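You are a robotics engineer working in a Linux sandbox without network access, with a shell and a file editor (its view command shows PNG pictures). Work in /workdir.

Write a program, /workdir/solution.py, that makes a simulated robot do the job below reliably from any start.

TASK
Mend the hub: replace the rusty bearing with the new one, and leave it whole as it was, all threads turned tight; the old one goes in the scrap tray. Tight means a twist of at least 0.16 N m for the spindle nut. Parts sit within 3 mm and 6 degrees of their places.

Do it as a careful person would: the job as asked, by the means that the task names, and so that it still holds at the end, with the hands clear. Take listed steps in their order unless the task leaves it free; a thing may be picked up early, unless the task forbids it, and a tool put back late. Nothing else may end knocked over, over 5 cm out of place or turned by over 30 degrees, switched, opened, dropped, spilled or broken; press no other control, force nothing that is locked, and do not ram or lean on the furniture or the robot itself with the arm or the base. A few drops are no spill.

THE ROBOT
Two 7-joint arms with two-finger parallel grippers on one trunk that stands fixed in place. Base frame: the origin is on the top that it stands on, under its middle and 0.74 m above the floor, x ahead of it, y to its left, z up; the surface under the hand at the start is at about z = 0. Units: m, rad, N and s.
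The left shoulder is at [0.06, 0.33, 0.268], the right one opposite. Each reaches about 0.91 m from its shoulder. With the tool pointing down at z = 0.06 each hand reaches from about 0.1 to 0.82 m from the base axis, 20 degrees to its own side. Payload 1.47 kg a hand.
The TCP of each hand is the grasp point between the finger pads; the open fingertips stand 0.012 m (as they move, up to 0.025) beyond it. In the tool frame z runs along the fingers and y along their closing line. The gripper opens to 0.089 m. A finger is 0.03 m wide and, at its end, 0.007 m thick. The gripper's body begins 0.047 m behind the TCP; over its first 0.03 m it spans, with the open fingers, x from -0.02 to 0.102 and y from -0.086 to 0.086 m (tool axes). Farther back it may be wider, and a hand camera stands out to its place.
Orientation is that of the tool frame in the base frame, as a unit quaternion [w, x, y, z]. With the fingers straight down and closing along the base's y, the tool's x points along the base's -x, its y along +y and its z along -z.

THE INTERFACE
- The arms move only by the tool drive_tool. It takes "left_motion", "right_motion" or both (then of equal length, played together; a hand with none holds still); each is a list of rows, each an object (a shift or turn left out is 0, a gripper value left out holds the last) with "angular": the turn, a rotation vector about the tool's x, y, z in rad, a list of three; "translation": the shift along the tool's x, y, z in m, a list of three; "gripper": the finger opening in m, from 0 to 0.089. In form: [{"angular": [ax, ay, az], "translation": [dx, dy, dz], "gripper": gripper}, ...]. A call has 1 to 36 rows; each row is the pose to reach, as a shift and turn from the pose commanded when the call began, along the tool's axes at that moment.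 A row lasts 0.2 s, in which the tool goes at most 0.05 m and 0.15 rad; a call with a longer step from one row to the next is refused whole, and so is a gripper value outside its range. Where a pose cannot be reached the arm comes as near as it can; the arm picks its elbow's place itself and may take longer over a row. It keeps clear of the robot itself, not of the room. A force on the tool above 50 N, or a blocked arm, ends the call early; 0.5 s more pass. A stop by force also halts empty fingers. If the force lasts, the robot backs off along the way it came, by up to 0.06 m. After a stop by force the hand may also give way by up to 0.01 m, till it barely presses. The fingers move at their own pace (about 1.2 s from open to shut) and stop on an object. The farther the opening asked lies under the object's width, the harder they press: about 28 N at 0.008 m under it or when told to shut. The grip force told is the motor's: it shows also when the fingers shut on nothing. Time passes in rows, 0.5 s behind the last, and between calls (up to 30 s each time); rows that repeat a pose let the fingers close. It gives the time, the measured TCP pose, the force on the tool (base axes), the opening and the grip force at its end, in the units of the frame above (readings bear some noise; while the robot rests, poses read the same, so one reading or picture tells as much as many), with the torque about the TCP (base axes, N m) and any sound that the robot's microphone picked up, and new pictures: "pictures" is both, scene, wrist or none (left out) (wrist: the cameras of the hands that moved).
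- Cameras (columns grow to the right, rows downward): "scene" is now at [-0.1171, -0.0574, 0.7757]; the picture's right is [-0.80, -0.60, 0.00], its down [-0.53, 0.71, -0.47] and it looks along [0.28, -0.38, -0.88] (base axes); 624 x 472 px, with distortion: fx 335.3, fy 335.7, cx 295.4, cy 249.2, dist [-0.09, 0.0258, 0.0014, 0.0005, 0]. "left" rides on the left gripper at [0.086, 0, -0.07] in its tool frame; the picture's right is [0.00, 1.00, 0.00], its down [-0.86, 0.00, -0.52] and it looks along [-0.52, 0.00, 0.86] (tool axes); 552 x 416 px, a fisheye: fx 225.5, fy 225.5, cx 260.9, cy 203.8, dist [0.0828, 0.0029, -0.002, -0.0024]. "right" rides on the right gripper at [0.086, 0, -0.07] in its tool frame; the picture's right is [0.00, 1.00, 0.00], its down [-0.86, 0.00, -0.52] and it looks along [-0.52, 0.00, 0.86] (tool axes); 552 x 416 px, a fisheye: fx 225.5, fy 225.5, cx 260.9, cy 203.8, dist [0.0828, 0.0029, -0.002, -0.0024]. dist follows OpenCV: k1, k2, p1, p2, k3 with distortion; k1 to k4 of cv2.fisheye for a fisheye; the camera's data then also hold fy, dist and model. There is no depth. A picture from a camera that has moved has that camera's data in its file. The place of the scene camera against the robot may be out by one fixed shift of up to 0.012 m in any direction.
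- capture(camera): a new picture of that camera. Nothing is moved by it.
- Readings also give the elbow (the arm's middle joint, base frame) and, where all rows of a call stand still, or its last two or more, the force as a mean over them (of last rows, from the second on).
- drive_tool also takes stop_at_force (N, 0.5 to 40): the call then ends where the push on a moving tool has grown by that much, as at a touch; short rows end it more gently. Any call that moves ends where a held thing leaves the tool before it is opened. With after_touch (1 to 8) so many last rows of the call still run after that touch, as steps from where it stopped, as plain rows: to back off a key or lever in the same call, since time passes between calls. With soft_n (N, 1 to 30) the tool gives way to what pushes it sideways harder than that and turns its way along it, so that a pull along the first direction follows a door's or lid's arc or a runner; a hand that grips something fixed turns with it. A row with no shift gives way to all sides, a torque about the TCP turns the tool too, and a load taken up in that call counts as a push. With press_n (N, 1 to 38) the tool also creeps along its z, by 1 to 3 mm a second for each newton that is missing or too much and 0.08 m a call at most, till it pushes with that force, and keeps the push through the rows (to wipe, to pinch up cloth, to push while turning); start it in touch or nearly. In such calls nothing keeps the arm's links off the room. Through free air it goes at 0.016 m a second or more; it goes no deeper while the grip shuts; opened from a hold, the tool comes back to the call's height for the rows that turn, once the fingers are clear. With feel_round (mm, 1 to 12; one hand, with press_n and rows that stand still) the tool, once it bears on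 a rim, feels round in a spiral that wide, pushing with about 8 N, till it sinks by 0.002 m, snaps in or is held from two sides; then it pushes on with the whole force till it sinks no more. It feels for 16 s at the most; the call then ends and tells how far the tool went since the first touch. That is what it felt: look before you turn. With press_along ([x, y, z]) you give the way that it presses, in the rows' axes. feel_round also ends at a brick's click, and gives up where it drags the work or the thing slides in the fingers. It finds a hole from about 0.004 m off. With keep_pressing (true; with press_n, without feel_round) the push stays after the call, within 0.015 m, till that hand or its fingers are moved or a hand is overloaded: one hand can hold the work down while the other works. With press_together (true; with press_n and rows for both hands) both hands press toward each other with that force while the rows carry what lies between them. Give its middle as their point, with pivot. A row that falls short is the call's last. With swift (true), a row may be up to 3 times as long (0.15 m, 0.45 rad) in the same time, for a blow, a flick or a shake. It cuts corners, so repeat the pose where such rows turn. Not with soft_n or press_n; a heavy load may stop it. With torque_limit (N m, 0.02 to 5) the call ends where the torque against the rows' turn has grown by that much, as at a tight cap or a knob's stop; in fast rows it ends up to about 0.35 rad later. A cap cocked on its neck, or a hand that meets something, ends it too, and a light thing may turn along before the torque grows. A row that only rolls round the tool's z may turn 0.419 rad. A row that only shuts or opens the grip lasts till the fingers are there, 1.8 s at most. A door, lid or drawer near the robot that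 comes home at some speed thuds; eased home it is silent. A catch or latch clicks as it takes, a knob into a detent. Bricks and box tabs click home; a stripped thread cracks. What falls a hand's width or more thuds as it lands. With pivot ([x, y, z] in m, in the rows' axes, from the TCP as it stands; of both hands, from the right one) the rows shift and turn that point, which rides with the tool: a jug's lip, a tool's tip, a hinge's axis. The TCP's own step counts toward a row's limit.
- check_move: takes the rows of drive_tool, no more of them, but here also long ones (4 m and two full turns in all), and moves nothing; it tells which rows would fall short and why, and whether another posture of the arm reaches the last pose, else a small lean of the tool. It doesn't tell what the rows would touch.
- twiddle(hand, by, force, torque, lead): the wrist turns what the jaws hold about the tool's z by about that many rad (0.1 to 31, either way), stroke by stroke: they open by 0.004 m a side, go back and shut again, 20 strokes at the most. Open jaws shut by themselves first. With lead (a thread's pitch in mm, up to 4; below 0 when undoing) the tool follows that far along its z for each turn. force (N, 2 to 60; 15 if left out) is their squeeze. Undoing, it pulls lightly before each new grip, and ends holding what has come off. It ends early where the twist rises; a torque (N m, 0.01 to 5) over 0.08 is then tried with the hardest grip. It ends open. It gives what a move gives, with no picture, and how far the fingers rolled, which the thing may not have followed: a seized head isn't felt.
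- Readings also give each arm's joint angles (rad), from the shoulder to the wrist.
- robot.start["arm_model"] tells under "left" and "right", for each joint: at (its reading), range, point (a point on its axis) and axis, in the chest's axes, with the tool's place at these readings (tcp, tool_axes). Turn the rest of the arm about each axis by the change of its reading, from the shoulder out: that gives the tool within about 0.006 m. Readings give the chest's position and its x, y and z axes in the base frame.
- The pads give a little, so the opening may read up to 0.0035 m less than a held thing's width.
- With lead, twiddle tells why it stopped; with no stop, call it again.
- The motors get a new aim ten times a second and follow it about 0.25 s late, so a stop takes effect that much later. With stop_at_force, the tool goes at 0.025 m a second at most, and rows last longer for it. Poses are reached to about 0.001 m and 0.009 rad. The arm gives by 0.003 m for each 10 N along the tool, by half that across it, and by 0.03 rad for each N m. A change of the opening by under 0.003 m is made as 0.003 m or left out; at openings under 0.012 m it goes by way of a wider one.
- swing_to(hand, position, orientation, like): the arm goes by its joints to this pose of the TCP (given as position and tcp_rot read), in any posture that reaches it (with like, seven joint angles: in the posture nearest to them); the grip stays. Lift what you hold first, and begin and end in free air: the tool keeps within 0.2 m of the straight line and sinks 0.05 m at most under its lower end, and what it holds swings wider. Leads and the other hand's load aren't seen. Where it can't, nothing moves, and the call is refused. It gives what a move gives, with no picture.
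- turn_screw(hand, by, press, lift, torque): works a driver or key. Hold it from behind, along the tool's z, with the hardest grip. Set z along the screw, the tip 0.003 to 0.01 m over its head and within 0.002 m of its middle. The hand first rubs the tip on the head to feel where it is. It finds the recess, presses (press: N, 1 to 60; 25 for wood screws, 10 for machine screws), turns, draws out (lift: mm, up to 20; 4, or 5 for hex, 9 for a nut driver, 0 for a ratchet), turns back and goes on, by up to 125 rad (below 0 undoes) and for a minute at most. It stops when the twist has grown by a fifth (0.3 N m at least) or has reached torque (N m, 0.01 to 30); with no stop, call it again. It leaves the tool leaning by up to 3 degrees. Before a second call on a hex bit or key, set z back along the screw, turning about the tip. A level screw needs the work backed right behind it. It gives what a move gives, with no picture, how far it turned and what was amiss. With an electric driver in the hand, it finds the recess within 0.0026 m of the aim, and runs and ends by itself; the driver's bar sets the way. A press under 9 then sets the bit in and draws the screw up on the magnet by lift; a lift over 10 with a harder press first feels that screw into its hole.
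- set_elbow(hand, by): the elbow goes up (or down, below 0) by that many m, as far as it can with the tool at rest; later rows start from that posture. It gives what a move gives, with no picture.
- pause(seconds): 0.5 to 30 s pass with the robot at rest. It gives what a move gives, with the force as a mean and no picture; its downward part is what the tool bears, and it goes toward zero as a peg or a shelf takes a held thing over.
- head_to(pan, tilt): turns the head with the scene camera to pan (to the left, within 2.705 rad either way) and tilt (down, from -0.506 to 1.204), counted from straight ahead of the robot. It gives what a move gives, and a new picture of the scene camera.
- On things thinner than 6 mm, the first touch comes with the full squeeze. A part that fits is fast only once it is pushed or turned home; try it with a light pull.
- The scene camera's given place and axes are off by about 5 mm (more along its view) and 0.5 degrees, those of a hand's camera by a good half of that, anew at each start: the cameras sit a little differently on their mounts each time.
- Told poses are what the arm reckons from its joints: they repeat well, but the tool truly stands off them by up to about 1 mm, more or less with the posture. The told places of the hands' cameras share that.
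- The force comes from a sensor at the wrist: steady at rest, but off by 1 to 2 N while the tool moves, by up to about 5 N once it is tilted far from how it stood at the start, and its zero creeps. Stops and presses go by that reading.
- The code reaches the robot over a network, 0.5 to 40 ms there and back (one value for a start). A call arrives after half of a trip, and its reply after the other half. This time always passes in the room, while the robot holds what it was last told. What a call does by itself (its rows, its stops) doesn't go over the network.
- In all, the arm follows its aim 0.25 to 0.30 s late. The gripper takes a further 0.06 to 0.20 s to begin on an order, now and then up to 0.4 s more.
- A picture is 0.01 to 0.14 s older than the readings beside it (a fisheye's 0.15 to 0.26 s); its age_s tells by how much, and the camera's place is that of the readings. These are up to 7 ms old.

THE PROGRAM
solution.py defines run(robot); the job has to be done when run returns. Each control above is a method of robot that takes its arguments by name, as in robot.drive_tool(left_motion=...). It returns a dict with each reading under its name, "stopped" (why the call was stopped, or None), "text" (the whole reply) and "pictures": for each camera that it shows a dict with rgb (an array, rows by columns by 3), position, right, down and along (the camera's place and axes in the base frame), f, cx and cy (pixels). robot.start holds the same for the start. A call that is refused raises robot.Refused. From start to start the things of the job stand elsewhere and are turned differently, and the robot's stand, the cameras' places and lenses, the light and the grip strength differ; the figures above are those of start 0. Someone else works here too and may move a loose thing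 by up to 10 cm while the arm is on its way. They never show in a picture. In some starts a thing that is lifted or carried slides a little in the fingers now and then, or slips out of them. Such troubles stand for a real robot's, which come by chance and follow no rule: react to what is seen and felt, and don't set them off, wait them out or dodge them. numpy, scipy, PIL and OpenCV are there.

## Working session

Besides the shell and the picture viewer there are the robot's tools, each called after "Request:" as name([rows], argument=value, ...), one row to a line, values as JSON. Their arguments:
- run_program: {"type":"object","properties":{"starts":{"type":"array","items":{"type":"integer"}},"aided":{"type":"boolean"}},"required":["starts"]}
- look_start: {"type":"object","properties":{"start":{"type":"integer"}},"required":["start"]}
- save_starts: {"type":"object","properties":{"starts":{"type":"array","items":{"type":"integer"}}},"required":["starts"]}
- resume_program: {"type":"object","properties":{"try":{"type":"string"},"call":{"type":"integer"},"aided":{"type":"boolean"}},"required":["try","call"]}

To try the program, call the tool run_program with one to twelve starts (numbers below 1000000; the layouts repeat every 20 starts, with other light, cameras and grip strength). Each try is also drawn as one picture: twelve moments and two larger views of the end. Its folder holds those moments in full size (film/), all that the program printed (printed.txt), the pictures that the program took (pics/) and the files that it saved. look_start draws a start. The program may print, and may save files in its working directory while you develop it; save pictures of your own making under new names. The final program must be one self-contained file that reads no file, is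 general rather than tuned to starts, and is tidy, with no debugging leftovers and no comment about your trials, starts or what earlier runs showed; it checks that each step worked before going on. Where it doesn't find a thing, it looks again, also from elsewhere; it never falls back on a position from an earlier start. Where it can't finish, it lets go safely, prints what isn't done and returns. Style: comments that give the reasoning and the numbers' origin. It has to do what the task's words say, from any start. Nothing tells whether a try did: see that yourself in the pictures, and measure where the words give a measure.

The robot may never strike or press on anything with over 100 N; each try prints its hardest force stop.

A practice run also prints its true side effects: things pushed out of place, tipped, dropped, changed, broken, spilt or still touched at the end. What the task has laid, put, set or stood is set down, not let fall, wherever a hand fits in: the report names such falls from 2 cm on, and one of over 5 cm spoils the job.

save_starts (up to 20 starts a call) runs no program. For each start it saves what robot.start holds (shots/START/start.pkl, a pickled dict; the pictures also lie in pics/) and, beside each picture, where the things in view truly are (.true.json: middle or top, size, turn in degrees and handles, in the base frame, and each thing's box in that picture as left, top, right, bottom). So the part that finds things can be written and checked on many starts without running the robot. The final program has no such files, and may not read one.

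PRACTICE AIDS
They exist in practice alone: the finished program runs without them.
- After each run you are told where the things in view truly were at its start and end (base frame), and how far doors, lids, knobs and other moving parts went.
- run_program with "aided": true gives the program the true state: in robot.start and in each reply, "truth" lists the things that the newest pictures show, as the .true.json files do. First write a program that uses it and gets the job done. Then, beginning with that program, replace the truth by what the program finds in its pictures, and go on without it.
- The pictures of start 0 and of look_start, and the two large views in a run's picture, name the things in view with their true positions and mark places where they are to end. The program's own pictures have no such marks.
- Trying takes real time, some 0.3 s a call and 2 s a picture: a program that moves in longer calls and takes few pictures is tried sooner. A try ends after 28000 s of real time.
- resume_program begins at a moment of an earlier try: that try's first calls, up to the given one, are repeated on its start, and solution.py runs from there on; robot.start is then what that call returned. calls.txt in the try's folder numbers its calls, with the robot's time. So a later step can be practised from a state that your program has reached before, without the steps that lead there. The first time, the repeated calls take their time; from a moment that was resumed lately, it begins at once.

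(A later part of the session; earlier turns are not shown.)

```bash
cd /workdir; cat src/c_vision.py src/c_vision_shapes.py
```

```text
# ---------------------------------------------------------------------------------------------
# Pictures
# ---------------------------------------------------------------------------------------------

GREEN, YELLOW, RED, BLUE = range(4)


def ramp(value, zero, one):
    return np.clip((value - zero) / (one - zero), 0, 1)


class Camera:
    """A camera as told, and its 'mount': the shift and turn by which it truly stands off that, in its own axes."""

    def __init__(self, picture, mount):
        self.told = np.array(picture['position'])
        self.axes = Rotation.from_matrix(np.array([picture[k] for k in ('right', 'down', 'along')]).T).as_matrix()
        self.focal = np.array([picture['f'], picture.get('fy', picture['f'])])
        self.centre = np.array([picture['cx'], picture['cy']]) - 0.5     # told from the corner of the first pixel
        self.dist, self.fisheye = np.array(picture['dist']), picture.get('model') == 'fisheye'
        self.mount, self.position = mount, self.told + self.axes @ mount[:3]

    def mounted(self, mount):
        camera = copy(self)
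        camera.mount, camera.position = mount, self.told + self.axes @ mount[:3]
        return camera

    def pixels(self, points, mount=None):
        """Where points show, and whether the lens takes them in."""
        mount = self.mount if mount is None else mount
        x, y, z = np.moveaxis(((points - self.told) @ self.axes - mount[:3]) @ rotation(mount[3:]), -1, 0)
        k, off = self.dist, np.hypot(x, y) + 1e-9
        angle = np.arctan2(off, z)
        if self.fisheye:
            scale = angle * np.polyval([*k[::-1], 1], angle ** 2) / off
            u, v = x * scale, y * scale
        else:
            a, b = x / np.maximum(z, 1e-3), y / np.maximum(z, 1e-3)
            square = np.minimum(a * a + b * b, 4)
            scale = np.polyval([k[4], k[1], k[0], 1], square)
            u = a * scale + 2 * k[2] * a * b + k[3] * (square + 2 * a * a)
            v = b * scale + 2 * k[3] * a * b + k[2] * (square + 2 * b * b)
        return np.stack([u, v], -1) * self.focal + self.centre, angle < (1.05 if self.fisheye else 0.95)


def values_at(image, uv):
    """An image's values at any array of pixel places; zero outside."""
    count, rows = uv.size // 2, uv.reshape(-1, 2).astype(np.float32)
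    rows = np.r_[rows, np.zeros((1024 - count % 1024, 2), np.float32)].reshape(-1, 1024, 2)     # remap wants short rows
    values = cv2.remap(image, rows, None, cv2.INTER_LINEAR)
    return values.reshape(-1, *image.shape[2:])[:count].reshape(uv.shape[:-1] + image.shape[2:])


class View:
    """A picture, its camera, and the robot as it stood: as spheres and, for a hand's camera, that hand."""

    def __init__(self, picture, robot_spheres, mount=np.zeros(6), hand=None):
        self.rgb = np.asarray(picture['rgb'], np.float32)
        self.camera, self.hand = Camera(picture, mount), hand
        self.clear = self.unhidden(robot_spheres)
        self.hues = self.classify()
        # Products of the colour gradients, relative to the brightness around: their strength in any direction follows.
        smooth = cv2.GaussianBlur(self.rgb, (0, 0), 0.7)
        level = cv2.GaussianBlur(self.rgb.mean(2), (0, 0), 4)[..., None] + 25
        du, dv = (cv2.Scharr(smooth, -1, *order) / (32 * level) for order in ((1, 0), (0, 1)))
        self.tensor = np.dstack([(du * du).mean(2), 2 * (du * dv).mean(2), (dv * dv).mean(2)])

    def unhidden(self, spheres):
        """An image that is 1 where the robot does not hide the room."""
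        height, width = self.rgb.shape[:2]
        grid = np.stack(np.meshgrid(np.arange(1.5, width, 4), np.arange(1.5, height, 4)), -1)
        camera = self.camera
        matrix = np.r_[np.c_[np.diag(camera.focal), camera.centre], [[0, 0, 1]]]
        undistort = cv2.fisheye.undistortPoints if camera.fisheye else cv2.undistortPoints
        rays = np.c_[undistort(grid.reshape(-1, 1, 2), matrix, camera.dist)[:, 0], np.ones(grid.size // 2)]
        rays = (rays / norm(rays)[:, None]) @ camera.axes.T
        toward, radii = spheres[:, :3] - camera.position, spheres[:, 3]
        apart = norm(toward) > radii + 0.025    # all but the camera's own housing
        reach = np.sqrt(norm(toward[apart]) ** 2 - radii[apart] ** 2)
        clear = (rays @ toward[apart].T < reach).all(1).reshape(grid.shape[:2])
        clear = cv2.erode(clear.astype(np.float32), np.ones((3, 3)))
        return cv2.resize(clear, (width, height))

    def classify(self):
        """How much each pixel looks like the green bench, yellow, red, and blue, each from 0 to 1.
        Logs of colour ratios are free of shadows. The bench itself shows the camera's colour cast."""
        red, green, blue = np.moveaxis(np.log(cv2.GaussianBlur(self.rgb, (0, 0), 0.8) + 4), -1, 0)
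        # White, wood and the usual casts lie along 'warm'; the bench lies 0.23 off that line.
        greenness = 0.85 * (green - red) + 0.5 * (green - blue)
        warm = 0.5 * (red - green) + 0.85 * (green - blue)
        top = (greenness > 0.13) & (np.abs(warm - 0.07) < 0.3) & (self.clear > 0.99) & (green > 3.2)
        greenness -= np.median(greenness[top]) if top.sum() > 2000 else 0.23
        warm -= np.median(warm[top]) if top.sum() > 2000 else 0.07
        return np.dstack([ramp(greenness, -0.15, -0.09) * ramp(np.abs(warm), 0.2, 0.12),
                          ramp(warm, 0.3, 0.6) * ramp(greenness, -0.15, 0.0),
                          ramp(greenness, -0.35, -0.55),
                          ramp(warm, -0.25, -0.45)]).astype(np.float32)

    def sample(self, image, points):
        """An image's values where points show, and whether they do."""
        uv, inside = self.camera.pixels(points)
        return values_at(image, uv), inside & (values_at(self.clear, uv) > 0.99)

    def edge(self, uv, normals):
        """The contrast across lines with these normals, and that along them."""
        uu, uv_, vv = np.moveaxis(values_at(self.tensor, uv), -1, 0)
        across = uu * normals[..., 0] ** 2 + uv_ * normals[..., 0] * normals[..., 1] + vv * normals[..., 1] ** 2
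        return np.sqrt(np.maximum(across, 0)), np.sqrt(np.maximum(uu + vv - across, 0))

    def shows(self, points):
        """Whether points are in the picture and not behind the robot. The camera's own fingers are taken as slabs."""
        uv, inside = self.camera.pixels(points)
        inside &= (uv > 3).all(-1) & (uv < np.array(self.rgb.shape[1::-1]) - 4).all(-1)
        if self.hand is None:
            return inside & (values_at(self.clear, uv) > 0.99)
        tcp, axes, opening = self.hand
        x, y, z = np.moveaxis((np.linspace(self.camera.position, points, 40)[:-1] - tcp) @ axes, -1, 0)
        outward, back = np.abs(y) - opening / 2, tip_reach(opening) - z
        return inside & ~((np.abs(x) < 0.018) & (back > -0.002) & (outward > 0) & (outward < 0.012 + 0.5 * back)).any(0)


class TopView:
    """Several pictures merged into maps of level planes, in which things are looked for by templates."""

    def __init__(self, views, low, high, cell=0.005):
        self.views, self.cell, self.maps = views, cell, {}
        self.xy = np.stack(np.meshgrid(*(np.arange(a, b, cell) for a, b in zip(low, high)), indexing='ij'), -1)

    def level(self, z):
        """The mean hues at a height over the pictures that show each place, and whether any does."""
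        if z not in self.maps:
            points = np.dstack([self.xy, np.full(self.xy.shape[:2], z)])
            hues, shown = zip(*(view.sample(view.hues, points) for view in self.views))
            count = np.sum(shown, 0)
            total = np.sum([h * s[..., None] for h, s in zip(hues, shown)], 0)
            self.maps[z] = total / np.maximum(count, 1)[..., None], count > 0
        return self.maps[z]

    def response(self, template, turn=0.0):
        """A template is a list of (hue, weight, points). Places that no picture shows speak against it."""
        total = np.zeros(self.xy.shape[:2], np.float32)
        for hue, weight, points in template:
            for z in np.unique(points[:, 2]):
                hues, shown = self.level(z)
                cells = np.rint(turned(points[points[:, 2] == z, :2], turn) / self.cell).astype(int)
                pad, (rows, columns) = np.abs(cells).max(), total.shape
                image = np.pad(np.where(shown, hues[..., hue], 0.35 if hue == GREEN else 0), pad).astype(np.float32)
                for i, j in cells + pad:
                    total += weight / len(points) * image[i:i + rows, j:j + columns]
        return total

    def find(self, template, turns, allowed):
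        """The best place and turn for a template, and its score. allowed(xy, turn) rules places out."""
        best = -np.inf, None
        for turn in turns:
            score = np.where(allowed(self.xy, turn), self.response(template, turn), -9)
            cell = np.unravel_index(score.argmax(), score.shape)
            if score[cell] > best[0]:
                best = score[cell], np.r_[self.xy[cell], turn]
        return best[1], best[0]


def square(half, z, count=5):
    side = np.c_[np.full(count, half), np.linspace(-half, half, count + 1)[1:]]
    return np.concatenate([np.c_[turned(side, k * np.pi / 2), np.full(count, z)] for k in range(4)])


def sheet_points(along, share):
    """Points in the plane of the leaflet's sheet, by their place along it and share of its height."""
    along, share = (a.ravel() for a in np.meshgrid(along, share))
    return np.c_[share * LEAFLET_LEAN, along, np.maximum(share, 0) * LEAFLET_TOP]


# Each thing hides the bench within its outline and leaves it to be seen just outside.
LEAFLET_TEMPLATE = (
    (GREEN, -0.6, sheet_points(np.linspace(-0.2, 0.2, 11), [0.04])),
    (GREEN, 0.6, sheet_points(np.linspace(-0.2, 0.2, 11), [-0.08])),
    (GREEN, -0.8, sheet_points([-0.2, 0, 0.2], [0.04, 0.3, 0.6, 0.95])),
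    (GREEN, 0.5, sheet_points([-0.222, 0.222], [0.04, 0.3, 0.6])),
)
TRAY_TEMPLATE = ((YELLOW, 1.0, np.r_[square(0.058, 0.025), square(0.03, 0.025, 2)]), (YELLOW, -0.7, square(0.076, 0.025)))
PLATE_CORNERS = np.array([(*turned(np.array(xy), k * np.pi / 2), 0.010)
                          for k in range(4) for xy in ((0.055, 0.055), (0.055, 0.04), (0.04, 0.055))])
HUB_TEMPLATE = ((GREEN, -1.0, np.r_[ring(0.056, 0.03, 16), ring(0.02, 0.10, 6)]), (GREEN, 0.8, square(0.082, 0.02, 4)),
                (RED, 1.5, PLATE_CORNERS), (RED, -1.0, ring(0.056, 0.04, 16)), (YELLOW, -1.0, ring(0.04, 0.03, 8)))


def bench_outline(views):
    """The bench top as four outward normals and the distances of its edges along them."""
    top = TopView(views, (-1.0, -1.2), (1.4, 1.2))
    green = cv2.morphologyEx((top.level(0.0)[0][..., GREEN] > 0.6).astype(np.uint8), cv2.MORPH_OPEN, np.ones((5, 5)))
    # The arms cut the bench into pieces in the pictures; specks of green elsewhere are smaller.
    _, labels, stats, _ = cv2.connectedComponentsWithStats(green)
    xy = top.xy[(green > 0) & (stats[:, cv2.CC_STAT_AREA] > 150)[labels]]
    if len(xy) < 4000:
        raise Trouble('the bench is not to be seen')
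    normals = unit(np.radians(cv2.minAreaRect(xy.astype(np.float32))[2]) + np.arange(4) * np.pi / 2)
    return normals, (xy @ normals.T).max(0)


# ---------------------------------------------------------------------------------------------
# Fitting the outlines of turned parts to a picture
# ---------------------------------------------------------------------------------------------

# Half cross-sections as (radius, height) in mm, up the outside and down the bore, measured in close pictures.
# Each corner shows as a circle; corners that a picture cannot tell apart are merged.
BEARING_SECTION = ((26, 0), (26.4, 3), (21.7, 19.8), (16.1, 20), (17.5, 0))
SECTIONS = {
    CAP: ((27.8, 0), (27.9, 49.2), (25.9, 53.2), (0, 56), (0, 50), (25.5, 48), (25.5, 0)),
    RETAINER: ((21, 0), (21.2, 13), (12, 13), (19.8, 0)),
    NUT: ((15.7, 0), (15.9, 14.2), (11.6, 14.2), (12.1, 0)),
    WASHER: ((22.1, 0), (22.6, 4.6), (13.2, 4.9), (13.9, 0)),
    OUTER: ((17.7, 0), (21.4, 10), (21.4, 22), (13.3, 22), (13.9, 0)),
    BODY: ((32.5, 0), (63.7, 20.6), (33, 21.5), (28, 24.8), (28, 53.7), (24.6, 54), (24, 65.6), (21.8, 66), (27, 0)),
    SPACER: ((18.4, 0), (18.6, 28.9), (12.8, 28.9), (13.7, 0)),
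    RUSTY: BEARING_SECTION,
    NEW: BEARING_SECTION,
}
SPINDLE_SECTION = ((16, 24), (16.3, 44.3), (12.4, 44.5), (12.4, 96), (11, 110.8), (9.5, 112.8), (0, 112.8), (0, 24))
STUD_CIRCLE, STUD_RADIUS, STUD_TOP = 0.0508, 0.0049, 0.044
FAINT = 0.03        # the contrast per pixel at which an edge counts half; the cameras' grain gives a third of it
SPACING = 0.002     # of the points along an outline: two or three pixels


def circle(radius, z):
    """Points and tangents."""
    points = ring(radius, z, int(2 * np.pi * radius / SPACING))
    return points, np.cross(UP, points) / radius


def segment(start, end):
    count = max(1, int(norm(end - start) / SPACING))
    return start + (np.arange(count)[:, None] + 0.5) / count * (end - start), np.tile((end - start) / norm(end - start), (count, 1))


class Shape:
    """One part with its foot at the origin, or the spindle with parts fitted on it, the last one raised by rise."""

    def __init__(self, parts, spindle=False, rise=0.0):
        self.sections = {p: np.array(SECTIONS[p]) / 1000 + (0, p.seat * spindle + rise * (p is parts[-1])) for p in parts}
        if spindle:
            self.sections[None] = np.array(SPINDLE_SECTION) / 1000
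        # A map of the solid in cells of 0.25 mm, with a margin; thinned so that it does not hide its own edges.
        solid = np.zeros((760, 600), np.uint8)
        for section in self.sections.values():
            for side in 1, -1:
                cv2.fillPoly(solid, [np.rint(section * (4000 * side, 4000) + (300, 20)).astype(np.int32)], 1)
        self.solid = cv2.erode(solid, np.ones((5, 5)))[:, 300:] > 0

    def curves(self, part, eye, spin):
        section = self.sections[part]
        for (r, z), (next_r, next_z) in zip(section, np.roll(section, -1, 0)):
            if part is NUT and spin is not None and r > 0.015:
                corners = turned(ring(r / np.cos(np.pi / 6), z, 6)[:, :2], spin)
                yield from (segment(np.r_[a, z], np.r_[b, z]) for a, b in zip(corners, np.roll(corners, 1, 0)))
                continue
            if r > 0.005:
                yield circle(r, z)
            # An outer wall also shows where the line of sight grazes it.
            if next_z > z + 0.004 and abs(cosine := (r + (next_r - r) * (eye[2] - z) / (next_z - z)) / (norm(eye[:2]) + 1e-9)) < 1:
                for way in unit(bearing_of(eye) + np.arccos(cosine) * np.array([1, -1])):
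                    yield segment(np.r_[r * way, z], np.r_[next_r * way, next_z])
        if part is BODY and spin is not None:
            points, tangents = circle(STUD_RADIUS, section[0, 1] + STUD_TOP)
            yield from ((points + [*xy, 0], tangents) for xy in STUD_CIRCLE * unit(spin + np.pi / 4 + np.arange(4) * np.pi / 2))

    def outline(self, eye, spins, only=None):
        """The points and tangents of the edges that are seen from an eye."""
        curves = [c for part in only or self.sections for c in self.curves(part, eye, spins.get(part))]
        points, tangents = (np.concatenate(column) for column in zip(*curves))
        rays = points + np.multiply.outer(np.arange(0.001, 0.11, 0.0015), (eye - points) / norm(eye - points)[:, None])
        r, z = np.minimum(norm(rays[..., :2]) * 4000, 299), np.clip(rays[..., 2] * 4000 + 20, 0, 759)
        seen = ~self.solid[np.rint(z).astype(int), np.rint(r).astype(int)].any(0)
        return points[seen], tangents[seen]


class TrayShape:
    @staticmethod
    def outline(eye, *_):
        """Where the tray meets the bench in a picture: the foot of walls that face the eye, the rim of the others."""
        curves = []
        for normal in unit(np.arange(4) * np.pi / 2):
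            z, straight = TRAY_TOP * (eye[:2] @ normal < TRAY_HALF), 0.052 * turned(normal, np.pi / 2)
            curves.append(segment(np.r_[TRAY_HALF * normal - straight, z], np.r_[TRAY_HALF * normal + straight, z]))
        return [np.concatenate(column) for column in zip(*curves)]


class Fit:
    """A shape's outline laid over a picture, with its foot and axes at some place."""

    def __init__(self, view, shape, foot, axes=np.eye(3), spins=None, only=None):
        self.view, self.shape, self.spins, self.only = view, shape, spins or {}, only
        self.place(np.array(foot, float), axes)

    def place(self, foot, axes):
        self.foot, self.axes, camera = foot, axes, self.view.camera
        points, tangents = (v @ axes.T for v in self.shape.outline((camera.position - foot) @ axes, self.spins, self.only))
        shown = self.view.shows(foot + points)
        self.points, self.shown = points[shown], shown.mean() if len(shown) else 0.0
        along = camera.pixels(foot + self.points + 1e-4 * tangents[shown])[0] - camera.pixels(foot + self.points)[0]
        self.normals = turned(along / (norm(along)[:, None] + 1e-9), np.pi / 2)

    def scores(self, shifts):
        """How well the outline lies on edges of the picture, from 0 to 1, after each of some shifts."""
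        across, along = self.view.edge(self.view.camera.pixels(self.foot + shifts[:, None] + self.points)[0], self.normals)
        return (np.maximum(across - along, 0) / (across + FAINT)).sum(-1) / max(len(self.points), 40)

    @property
    def score(self):
        return self.scores(np.zeros((1, 3)))[0]

    @property
    def evidence(self):
        """Points on edges count for the shape, and the others against it."""
        return (self.score - 0.3) * len(self.points)

    def search(self, shifts):
        self.place(self.foot + shifts[self.scores(shifts).argmax()], self.axes)
        return self

    def sighting(self, reach=2.0):
        """Where the picture's edges are next to the outline's points, as a Sighting."""
        steps = np.linspace(-reach, reach, int(8 * reach) + 1)
        uv = self.view.camera.pixels(self.foot + self.points)[0]
        across, along = self.view.edge(uv + steps[:, None, None] * self.normals, self.normals)
        peak, each = (across * np.exp(-0.5 * (steps[:, None] / reach) ** 2)).argmax(0), np.arange(len(uv))
        # The peak's middle is the mean of the steps next to it, weighted by how far they stand out.
        height = np.maximum(across - 0.75 * across[peak, each], 0) * (np.abs(steps[:, None] - steps[peak]) < 1.1)
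        offsets = steps @ height / (height.sum(0) + 1e-9)
        weights = np.maximum(across - along, 0)[peak, each] / (across[peak, each] + FAINT) * (np.abs(steps[peak]) < reach - 0.1)
        return Sighting(self.view.camera, self.points, uv + offsets[:, None] * self.normals, self.normals, weights)

    def refine(self, shifts, turns=(), pivot=None):
        """Move the outline onto the edges, by likely shifts and by likely turns about a pivot or its foot."""
        foot, axes, amounts = self.foot, self.axes, np.zeros(len(shifts) + len(turns))
        pivot = foot if pivot is None else pivot

        def moved(amounts):
            turn = rotation(amounts[len(shifts):] @ np.reshape(turns, (-1, 3)))
            return pivot + turn @ (foot - pivot) + amounts[:len(shifts)] @ shifts, turn @ axes

        def misses(amounts):
            new_foot, new_axes = moved(amounts)
            return seen.misses(new_foot, new_axes @ self.axes.T)
        for reach in 2.5, 2.0, 1.5:
            seen = self.sighting(reach)
            amounts = settle(misses, amounts, seen.weights)
            self.place(*moved(amounts))
        return self

    def likeness(self, part):
        """The score, less the share of the part's upper face in which the bench shows."""
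        face = ring(0.4 * part.width, part.height * (1 + self.axes[2, 2]) / 2, 16)
        return self.score * (1 - self.view.sample(self.view.hues, self.foot + face @ self.axes.T)[0][:, GREEN].mean())


@dataclass(frozen=True)
class Sighting:
    camera: Camera
    points: np.ndarray      # of an outline, from the shape's foot
    uv: np.ndarray          # where their edges were found
    normals: np.ndarray
    weights: np.ndarray

    def misses(self, foot, turn=np.eye(3), mount=None):
        return ((self.camera.pixels(foot + self.points @ turn.T, mount)[0] - self.uv) * self.normals).sum(-1)


def settle(misses, amounts, weights):
    """Least squares for misses in pixels, with stray edges played down, and amounts likely to be about one.
    Neighbouring points err alike, so each counts as uncertain by two pixels."""
    for scatter in 1.5, 0.8, 0.5, 0.5:
        now = misses(amounts)
        slopes = np.stack([misses(amounts + 0.01 * step) - now for step in np.eye(len(amounts))], 1) / 0.01
        weighted = slopes.T * weights / (1 + (now / scatter) ** 2) / 2.0 ** 2
        amounts = amounts - np.linalg.solve(weighted @ slopes + np.eye(len(amounts)), weighted @ now + amounts)
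    return amounts


def best_fit(fits):
    return max(fits, key=lambda fit: fit.score)


def disc(radius, step=0.001):
    """Level shifts that fill a disc, about a pixel apart."""
    span = np.arange(-int(radius / step), int(radius / step) + 1) * step
    shifts = np.stack(np.meshgrid(span, span, [0.0]), -1).reshape(-1, 3)
    return shifts[norm(shifts) <= radius]
```

```bash
cd /workdir; cat src/d_eyes.py; cat src/z_dev.py
```

```text
# ---------------------------------------------------------------------------------------------
# Finding things
# ---------------------------------------------------------------------------------------------

HUB_LOOK = 0.17     # of the TCP for a look at the hub: the fingertips stay 2 cm above the cap
# Outlines score 0.42 to 0.8 on their own part, up to 0.44 half on it, and up to 0.28 on other things.
SEEN, SURE = 0.31, 0.45
MOUNT_ERROR = np.repeat([0.002, 0.004], 3)      # per axis: the 3 mm and 0.3 degrees that a hand's camera may be off
QUARTER = np.radians(np.arange(0, 90, 5))       # the turns that a square thing can have
ANYWHERE, ON_FLOOR = np.eye(3) * 0.004, np.diag([0.004, 0.004, 0.0007])     # how far a fit may shift
# The tilts in degrees at which a part can lie other than upright: on the long sides of its outline.
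LYING = {CAP: (90,), RETAINER: (90, 180), NUT: (90,), WASHER: (), OUTER: (72, 90, 180), BODY: (33,), SPACER: (90,),
         RUSTY: (106, 180), NEW: (106, 180)}


def depth_of(part, axis):
    """How far the lowest point of a part with this axis lies under its foot."""
    return (np.array(SECTIONS[part]) @ (norm(axis[:2]), -axis[2])).max() / 1000


class Eyes:
    def __init__(self, robot, arms, bench):
        self.robot, self.arms, self.bench = robot, arms, bench
        self.mounts = {arm.name: np.zeros(6) for arm in arms}
        self.sightings = {arm.name: [] for arm in arms}     # of the one thing that each camera is calibrated on

    def view(self, picture, *mount_and_hand):
        return View(picture, np.concatenate([TRUNK] + [arm.body() for arm in self.arms]), *mount_and_hand)

    def look(self, arm):
        # A picture is up to 0.26 s old, so the hand must have been still for that long.
        arm.read(self.robot.pause(seconds=0.5))
        picture = self.robot.capture(camera=arm.name)['pictures'][arm.name]
        return self.view(picture, self.mounts[arm.name], (arm.tcp, arm.axes, arm.width))

    def sweep(self):
        return [self.view(self.robot.head_to(pan=pan, tilt=1.15)['pictures']['scene']) for pan in (-1.5, -0.75, 0, 0.75, 1.5)]

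    def survey(self):
        bench = self.bench
        views = self.sweep()
        bench.normals, bench.edges = bench_outline(views)
        views += [self.view(picture) for picture in self.robot.start['pictures'].values()]
        corners = bench.normals * bench.edges[:, None]
        corners += np.roll(corners, 1, 0)
        top = TopView(views, corners.min(0) - 0.05, corners.max(0) + 0.05)

        def stands(xy, turn):
            prop, *ends = turned(np.array([(LEAFLET_DEPTH / 2, 0), (0, LEAFLET_HALF), (0, -LEAFLET_HALF)]), turn)
            return np.minimum.reduce([bench.inside(xy + prop) - 0.06] + [bench.inside(xy + end) + 0.01 for end in ends]) > 0
        bench.leaflet, _ = top.find(LEAFLET_TEMPLATE, np.radians(np.arange(0, 360, 4)), stands)
        # The bench stands against a wall, which is behind the leaflet.
        bench.fence = bench.edges + np.where(bench.normals @ unit(bench.leaflet[2]) > 0.5, 0.0, 0.2)
        bench.tray, _ = top.find(TRAY_TEMPLATE, QUARTER, lambda xy, _: bench.inside(xy) > 0.04)
        hub, _ = top.find(HUB_TEMPLATE, QUARTER, lambda xy, _: bench.inside(xy) > 0.04)
        bench.hub, bench.plate = hub[:2], hub[2]
        tops = [TopView([view], corners.min(0), corners.max(0), 0.003) for view in views]
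        template = ((GREEN, -1.0, ring(0.0195, 0.016, 16)), (GREEN, 1.0, ring(0.036, 0.01, 16)))
        score = np.where(bench.floor_gap(tops[0].xy) > 0, np.max([top.response(template) for top in tops], 0), -9)
        bench.loose[NEW] = tops[0].xy[np.unravel_index(score.argmax(), score.shape)]

    # ----- calibration -----

    def sight(self, arm, fit):
        """One thing seen from several sides tells both where it is and how the camera sits. Gives its xy."""
        sightings, start = self.sightings[arm.name], np.r_[fit.foot[:2], np.zeros(7)]
        sightings.append(fit.sighting(1.5))
        spread = np.r_[0.02, 0.02, 0.0005, MOUNT_ERROR]

        def misses(amounts):
            foot, mount = np.split(start + spread * amounts, [3])
            return np.concatenate([seen.misses(foot, mount=mount) for seen in sightings])
        found = start + spread * settle(misses, np.zeros(9), np.concatenate([seen.weights for seen in sightings]))
        self.mounts[arm.name] = found[3:]
        return found[:2]

    def study(self, arm, shape, xy, height, heading):
        """Calibrate an arm's camera on a thing near xy, from around a heading. Gives its xy and the last view, if seen."""
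        view, self.sightings[arm.name] = None, []
        for turn in 1.5, -1.5, 0.0:
            poses = np.array([[*xy, height, heading + turn * share, 0] for share in (1, 0.75, 0.5, 0.25)])
            roomy = arm.rate(poses, 0.0) > 0.002
            if roomy.any():
                arm.travel(poses[[roomy.argmax()]], opening=0.089)
                fit = Fit(self.look(arm), shape, [*xy, 0]).search(disc(0.012 if view else 0.028)).refine(ANYWHERE)
                if fit.score > SEEN:
                    xy = self.sight(arm, fit)
                    view, view.camera = fit.view, fit.view.camera.mounted(self.mounts[arm.name])
        return xy, view

    @staticmethod
    def spin_of(part, view, shape, foot, shifts=np.zeros((1, 3))):
        """The heading of a corner of the nut, or of a gap between the wheel studs."""
        spins = np.arange(0, 2 * np.pi / part.fold, 0.07)
        fit = best_fit(Fit(view, shape, foot, spins={part: spin}, only=[part]).search(shifts) for spin in spins)
        return fit.spins[part] + rotvec(fit.refine(ON_FLOOR / 4, [UP * 0.1]).axes)[2]

    # ----- the hub -----

    def locate_hub(self, arm, heading):
        bench, shape = self.bench, Shape(self.bench.fitted, spindle=True)
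        bench.hub, view = self.study(arm, shape, bench.hub, HUB_LOOK, heading)
        if view is None:
            raise Trouble('the hub is not where it seemed to be')
        # The studs stand on the plate's diagonals.
        bench.plate = bench.spin[BODY] = self.spin_of(BODY, view, shape, [*bench.hub, 0])

    def rise_of(self, arm, part):
        """How far above its seat a part is on the spindle, as the topmost one. None if it is not there."""
        bench, view, foot = self.bench, self.look(arm), [*self.bench.hub, 0]
        under = [p for p in bench.fitted if p is not part]
        shape = Shape([*under, part], spindle=True)
        rises = np.outer(np.arange(-0.001, SPINDLE_TOP + 0.004 - part.seat, 0.0005), UP)
        if part is NUT:
            bench.spin[NUT] = self.spin_of(NUT, view, shape, foot, rises)
        rise = Fit(view, shape, foot, spins=bench.spin, only=[part]).search(rises).foot[2]
        # One ring is much like another, so the whole hub is laid over the picture with the part and without.
        # The gain is that of 20 points or more if the part is there, and mostly negative if not.
        with_it, without = (Fit(view, Shape(parts, spindle=True, rise=up), foot, spins=bench.spin).search(disc(0.0012, 0.0004))
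                            for parts, up in (([*under, part], rise), (under, 0.0)))
        return rise if with_it.evidence - without.evidence > 14 else None

    # ----- the hand -----

    def check_grip(self, arm):
        """See whether the held part has slid down or tipped in the fingers, and allow for that."""
        grip, view, across = arm.grip, self.look(arm), arm.axes[:, 1]
        shape, foot, axes = Shape([grip.part]), arm.tcp + arm.axes @ grip.foot, arm.axes @ hand_axes(0.0, grip.lean).T
        pinch, spins = axes[:, 2] * (grip.part.tips + 0.004), {grip.part: 0.0}
        still = Fit(view, shape, foot, axes, spins).refine(np.eye(3) * 0.0004)
        # One picture tells a shift toward the camera badly from a slide; but parts slide along their weight.
        slides = np.outer(np.arange(-0.016, 0.012, 0.0005), UP)
        moved = best_fit(Fit(view, shape, foot + pinch - turn @ pinch, turn @ axes, spins).search(slides)
                         for turn in rotation(np.outer(np.arange(-0.36, 0.37, 0.06), across)))
        moved.refine(np.diag([0.0004, 0.0004, 0.003]), [across * 0.05], moved.foot + moved.axes @ axes.T @ pinch)
        tilt = rotvec(moved.axes @ axes.T) @ across
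        # Under a leaning hand the part shows edge-on, and its tilt is less sure.
        if moved.score > max(still.score + 0.04, SEEN) and (abs(moved.foot[2] - foot[2]) > 0.0018 or abs(tilt) > 0.05 + 0.08 * abs(grip.lean)):
            tilt *= abs(tilt) > 0.05 + 0.08 * abs(grip.lean)
            arm.grip = replace(grip, lean=grip.lean + tilt, foot=tuple((moved.foot - arm.tcp) @ arm.axes * [1, 0, 1]))

    # ----- loose things -----

    def strays(self, views, xy, reach, size, skip=()):
        """Places near xy at which pictures show something of about that size that is not known to be there."""
        bench, top = self.bench, TopView(views, xy - reach, xy + reach, 0.004)
        points = np.dstack([top.xy, np.full(top.xy.shape[:2], 0.008)])
        floor = bench.floor(top.xy)
        colour = np.select([floor == TRAY_FLOOR, floor > TRAY_FLOOR], [YELLOW, RED], GREEN)
        odd, count = np.zeros((2, *floor.shape), np.float32)
        for view in views:
            hues, shown = view.sample(view.hues, points)
            toward = (view.camera.position - points) / (view.camera.position[2] - 0.008)
            rays = points + np.multiply.outer([0.014, 0.025, 0.04, 0.06, 0.085, 0.11, 0.17, 0.23], toward)
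            shown &= bench.gap(rays, skip).min(0) > 0
            odd += shown * (np.take_along_axis(hues, colour[..., None], -1)[..., 0] < 0.3)
            count += shown
        on_top = (bench.inside(top.xy) > 0.008) & (norm(top.xy[..., None, :] - FEET).min(-1) > FOOT_RADIUS)
        share = cv2.blur(on_top * odd / np.maximum(count, 1), (int(size / top.cell) | 1,) * 2)
        places = []
        while share.max() > 0.2 and len(places) < 6:
            places.append(top.xy[np.unravel_index(share.argmax(), share.shape)])
            share[norm(top.xy - places[-1]) < 0.7 * size] = 0
        return places

    def lying_at(self, view, part, xy):
        """The best fits of a part that is near xy, however it lies."""
        shape, floor = Shape([part]), self.bench.floor(xy)
        for tilt in np.radians([0, *LYING[part]]):
            fits = []
            for heading in np.radians(np.arange(0, 360, 9)) if 0 < tilt < np.pi else [0.0]:
                axes = rotation(UP * heading) @ rotation([0, tilt, 0])
                foot = np.r_[xy - axes[:2, 2] * part.height / 2, floor + depth_of(part, axes[:, 2])]
                fits.append(Fit(view, shape, foot, axes).search(disc(0.008 + 0.5 * part.radius, 0.0012)))
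            for fit in sorted(fits, key=lambda fit: -fit.score)[:3]:
                yield fit.refine(ON_FLOOR, [UP * 0.1], fit.foot + fit.axes[:, 2] * part.height / 2)

    def spot(self, view, part):
        """Find a loose part in a hand's picture, at its place or around. Gives whether it was found."""
        bench, shape = self.bench, Shape([part])
        xy = bench.loose[part]

        def likeness(fit):
            middle = fit.foot[:2] + fit.axes[:2, 2] * part.height / 2
            taken = any(norm(middle - at) < 0.015 for other, at in bench.loose.items() if other is not part)
            return fit.likeness(part) * (not taken) - 0.02 * (fit.axes[2, 2] < 0.9)
        fit = Fit(view, shape, [*xy, bench.floor(xy)]).search(disc(0.016)).refine(ON_FLOOR)
        if likeness(fit) < SURE:
            places = self.strays([view], xy, 0.2, 2 * part.radius, skip=(part,))
            fit = max([fit, *(other for place in places for other in self.lying_at(view, part, place))], key=likeness)
        if likeness(fit) < SEEN:
            return False
        bench.tipped.pop(part, None)
        if fit.axes[2, 2] < 0.9:
            bench.tipped[part] = fit.axes[:, 2]
        elif part.fold:
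            bench.spin[part] = self.spin_of(part, view, shape, fit.foot)
            fit = Fit(view, shape, fit.foot, spins=bench.spin).refine(ON_FLOOR)
        bench.loose[part] = fit.foot[:2] + fit.axes[:2, 2] * part.height / 2
        return True

    def spot_tray(self, view):
        """Find the tray in a hand's picture, at its place or around. Gives whether it was found."""
        tray = self.bench.tray
        guess, _ = TopView([view], tray[:2] - 0.22, tray[:2] + 0.22).find(TRAY_TEMPLATE, QUARTER, lambda xy, _: True)
        fit = best_fit(Fit(view, TrayShape, [*at[:2], 0], rotation(UP * (at[2] + turn))).search(disc(0.012, 0.0012))
                       for at in (tray, guess) for turn in np.arange(-0.15, 0.16, 0.03)).refine(ON_FLOOR, [UP * 0.05])
        hues, shown = view.sample(view.hues, fit.foot + square(0.045, 0.015) @ fit.axes.T)
        if fit.score < SURE or fit.shown < 0.4 or np.mean(hues[:, YELLOW] > 0.2) < 0.3:
            return False
        self.bench.tray = np.r_[fit.foot[:2], bearing_of(fit.axes[:, 0])]
        return True

    def review(self, view, xy, skip=()):
        """If something unknown shows near xy, someone has moved a thing: see which."""
        bench = self.bench
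        if any(norm(place - xy) < 0.1 for place in self.strays([view], xy, 0.13, 0.04)):
            if norm(bench.tray[:2] - xy) < 0.27:
                self.spot_tray(view)
            for part in [p for p, at in bench.loose.items() if norm(at - xy) < 0.2 and p not in skip]:
                self.spot(view, part)


# ================= development only =================
import pickle, time, traceback
NAMES = {CAP: 'grease cap', RETAINER: 'blue nut retainer', NUT: 'spindle nut', WASHER: 'thick spindle washer', OUTER: 'small outer bearing',
         BODY: 'alloy hub body', SPACER: 'copper spacer sleeve', RUSTY: 'rusty bearing', NEW: 'new bearing'}
LOG, TRUTH, STATE = [], {}, {}


def note_truth(reply):
    t = reply.get('truth') or []
    if isinstance(t, dict):
        t = t.get('things', [])
    for thing in t:
        if 'centre' in thing:
            TRUTH[thing['name']] = dict(thing, at=len(LOG))
    return t


def plain(v):
    if isinstance(v, Part):
        return ('PART', v.name)
    if isinstance(v, Arm):
        return ('ARM', v.name)
    if isinstance(v, Grip):
        return ('GRIP', v.part.name, v.lean, tuple(map(float, v.foot)), v.opening)
        return {plain(k): plain(x) for k, x in v.items()}
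    if isinstance(v, (list, tuple, set)):
        return type(v)(plain(x) for x in v)
    return v


def unplain(v, job):
    parts = {p.name: p for p in NAMES}
    if isinstance(v, tuple) and v and isinstance(v[0], str):
        if v[0] == 'PART':
            return parts[v[1]]
        if v[0] == 'ARM':
            return job.arms[v[1] == 'right']
        if v[0] == 'GRIP':
            return Grip(parts[v[1]], *v[2:])
        return {unplain(k, job): unplain(x, job) for k, x in v.items()}
    if isinstance(v, (list, tuple, set)):
        return type(v)(unplain(x, job) for x in v)
    return v


def holders(job):
    return dict(job=job, bench=job.bench, left=job.arms[0], right=job.arms[1], eyes=job.eyes)


def snapshot(job):
    skip = ('robot', 'bench', 'arms', 'eyes', 'chain', 'other', 'sightings')
    return {n: {k: plain(v) for k, v in vars(o).items() if k not in skip} for n, o in holders(job).items()}


def restore(robot, state):
    job = STATE['job'] = Job(robot)
    for n, o in holders(job).items():
        for k, v in state.get(n, {}).items():
            setattr(o, k, unplain(v, job))
    return job


def show(arm, tag='', zero=None):
    f, t = (arm.force, arm.torque) if zero is None else (arm.force - zero[0], arm.torque - zero[1])
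    print(tag, (arm.tcp * 1000).round(1), 'h%.1f l%.1f' % tuple(np.degrees(arm.pose[3:])), 'F', f.round(1), 'T', t.round(2), 'w%.1f' % (arm.width * 1000), arm.heard)


def tell(job, arm, *parts):
    job.eyes.look(arm)
    for p in parts:
        t = TRUTH.get(NAMES[p])
        print('   true', p.name, t and (t['centre'], t['foot_top_z'], t['yaw'], t['tilt'], 'stale' * (t['at'] != len(LOG))))


class Spy:
    def __init__(self, robot):
        self._r, self.start, self.Refused = robot, robot.start, robot.Refused
        note_truth(robot.start)

    def __getattr__(self, name):
        f = getattr(self._r, name)

        def call(**kw):
            where = [fr.name for fr in traceback.extract_stack()[:-1]]
            where = where[where.index('attempt') + 1:] if 'attempt' in where else where[-4:]
            job = STATE.get('job')
            entry = dict(call=name, where=where, step=STATE.get('step'), cpu=time.process_time(),
                         kw={k: ((len(v), v[-1]) if k.endswith('motion') else v) for k, v in kw.items()})
            if job:
                entry['state'] = snapshot(job)      # as it is before this call
            LOG.append(entry)
            reply = f(**kw)
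            entry['reply'] = {k: v for k, v in reply.items() if k != 'pictures'}
            entry['cams'] = {c: {k: v for k, v in p.items() if k != 'rgb'} for c, p in (reply.get('pictures') or {}).items()}
            if entry['cams']:
                note_truth(reply)
            return reply
        return call


def truth_of(part):
    t = TRUTH.get(NAMES[part])
    if t is None:
        raise Trouble(f'no truth for {part.name}')
    if t['at'] != len(LOG):
        print('stale truth', part.name, len(LOG) - t['at'])
    return t


def fit_hub(self, arm, view):
    t = truth_of(BODY)
    self.bench.hub, self.bench.plate = np.array(t['centre'][:2]), np.radians(t['yaw'])
    self.bench.spin[BODY] = np.radians(t['yaw'])


def fit_part(self, arm, part, view):
    t = truth_of(part)
    if part in self.bench.loose and norm(self.bench.loose[part] - t['centre'][:2]) > 0.004:
        print('  off', part.name, ((t['centre'][:2] - self.bench.loose[part]) * 1000).round(), 'tilt', t['tilt'])
    self.bench.loose[part] = np.array(t['centre'][:2])
    self.bench.spin[part] = np.radians(t['yaw'] + 30 * (part is NUT))


def fit_tray(self, arm, view):
    t = TRUTH['scrap tray']
    self.bench.tray = np.r_[t['centre'][:2], np.radians(t['yaw'])]


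def fit_top(self, arm, part, view):
    if part is NUT:
        self.bench.spin[NUT] = np.radians(truth_of(part)['yaw'] + 30)


def fit_grip(self, arm, view):
    part = arm.grip.part
    t = truth_of(part)
    foot = (np.array(t['centre']) - [0, 0, part.height / 2] - arm.tcp) @ arm.axes
    off = (foot - arm.grip.foot) @ arm.axes.T
    if norm(off) > 0.0016 or t['tilt'] > 1:
        print('  in hand', part.name, ((foot - arm.grip.foot) * 1000).round(1), 'tilt', t['tilt'])
    if norm(off) > 0.002:
        arm.grip = replace(arm.grip, foot=(foot[0], 0.0, foot[2]))


if STUB:
    for f in (fit_hub, fit_part, fit_tray, fit_top, fit_grip):
        setattr(Eyes, f.__name__, f)

_attempt, _run = Job.attempt, run


def attempt(self, step, arguments):
    STATE['job'], STATE['step'] = self, ' '.join([getattr(step, '__name__', '')] + [a.name for a in arguments])
    return _attempt(self, step, arguments)


Job.attempt = attempt


def run(robot):
    try:
        if 'experiment' in globals():
            spy = Spy(robot)
            experiment(restore(spy, pickle.loads(SAVED)) if SAVED else Job(spy), spy)
        else:
            _run(Spy(robot))
    except Exception:
        print(traceback.format_exc()[-1500:])
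    finally:
        last = [e for e in LOG if 'reply' in e]
        print('calls', len(LOG), 'clock', last and last[-1]['reply'].get('clock'), 'cpu %.0f' % time.process_time(), 'step', STATE.get('step'))
        if not STATE.get('mock'):
            pickle.dump(dict(start={k: v for k, v in robot.start.items() if k != 'pictures'}, log=LOG), open('log.pkl', 'wb'))
```

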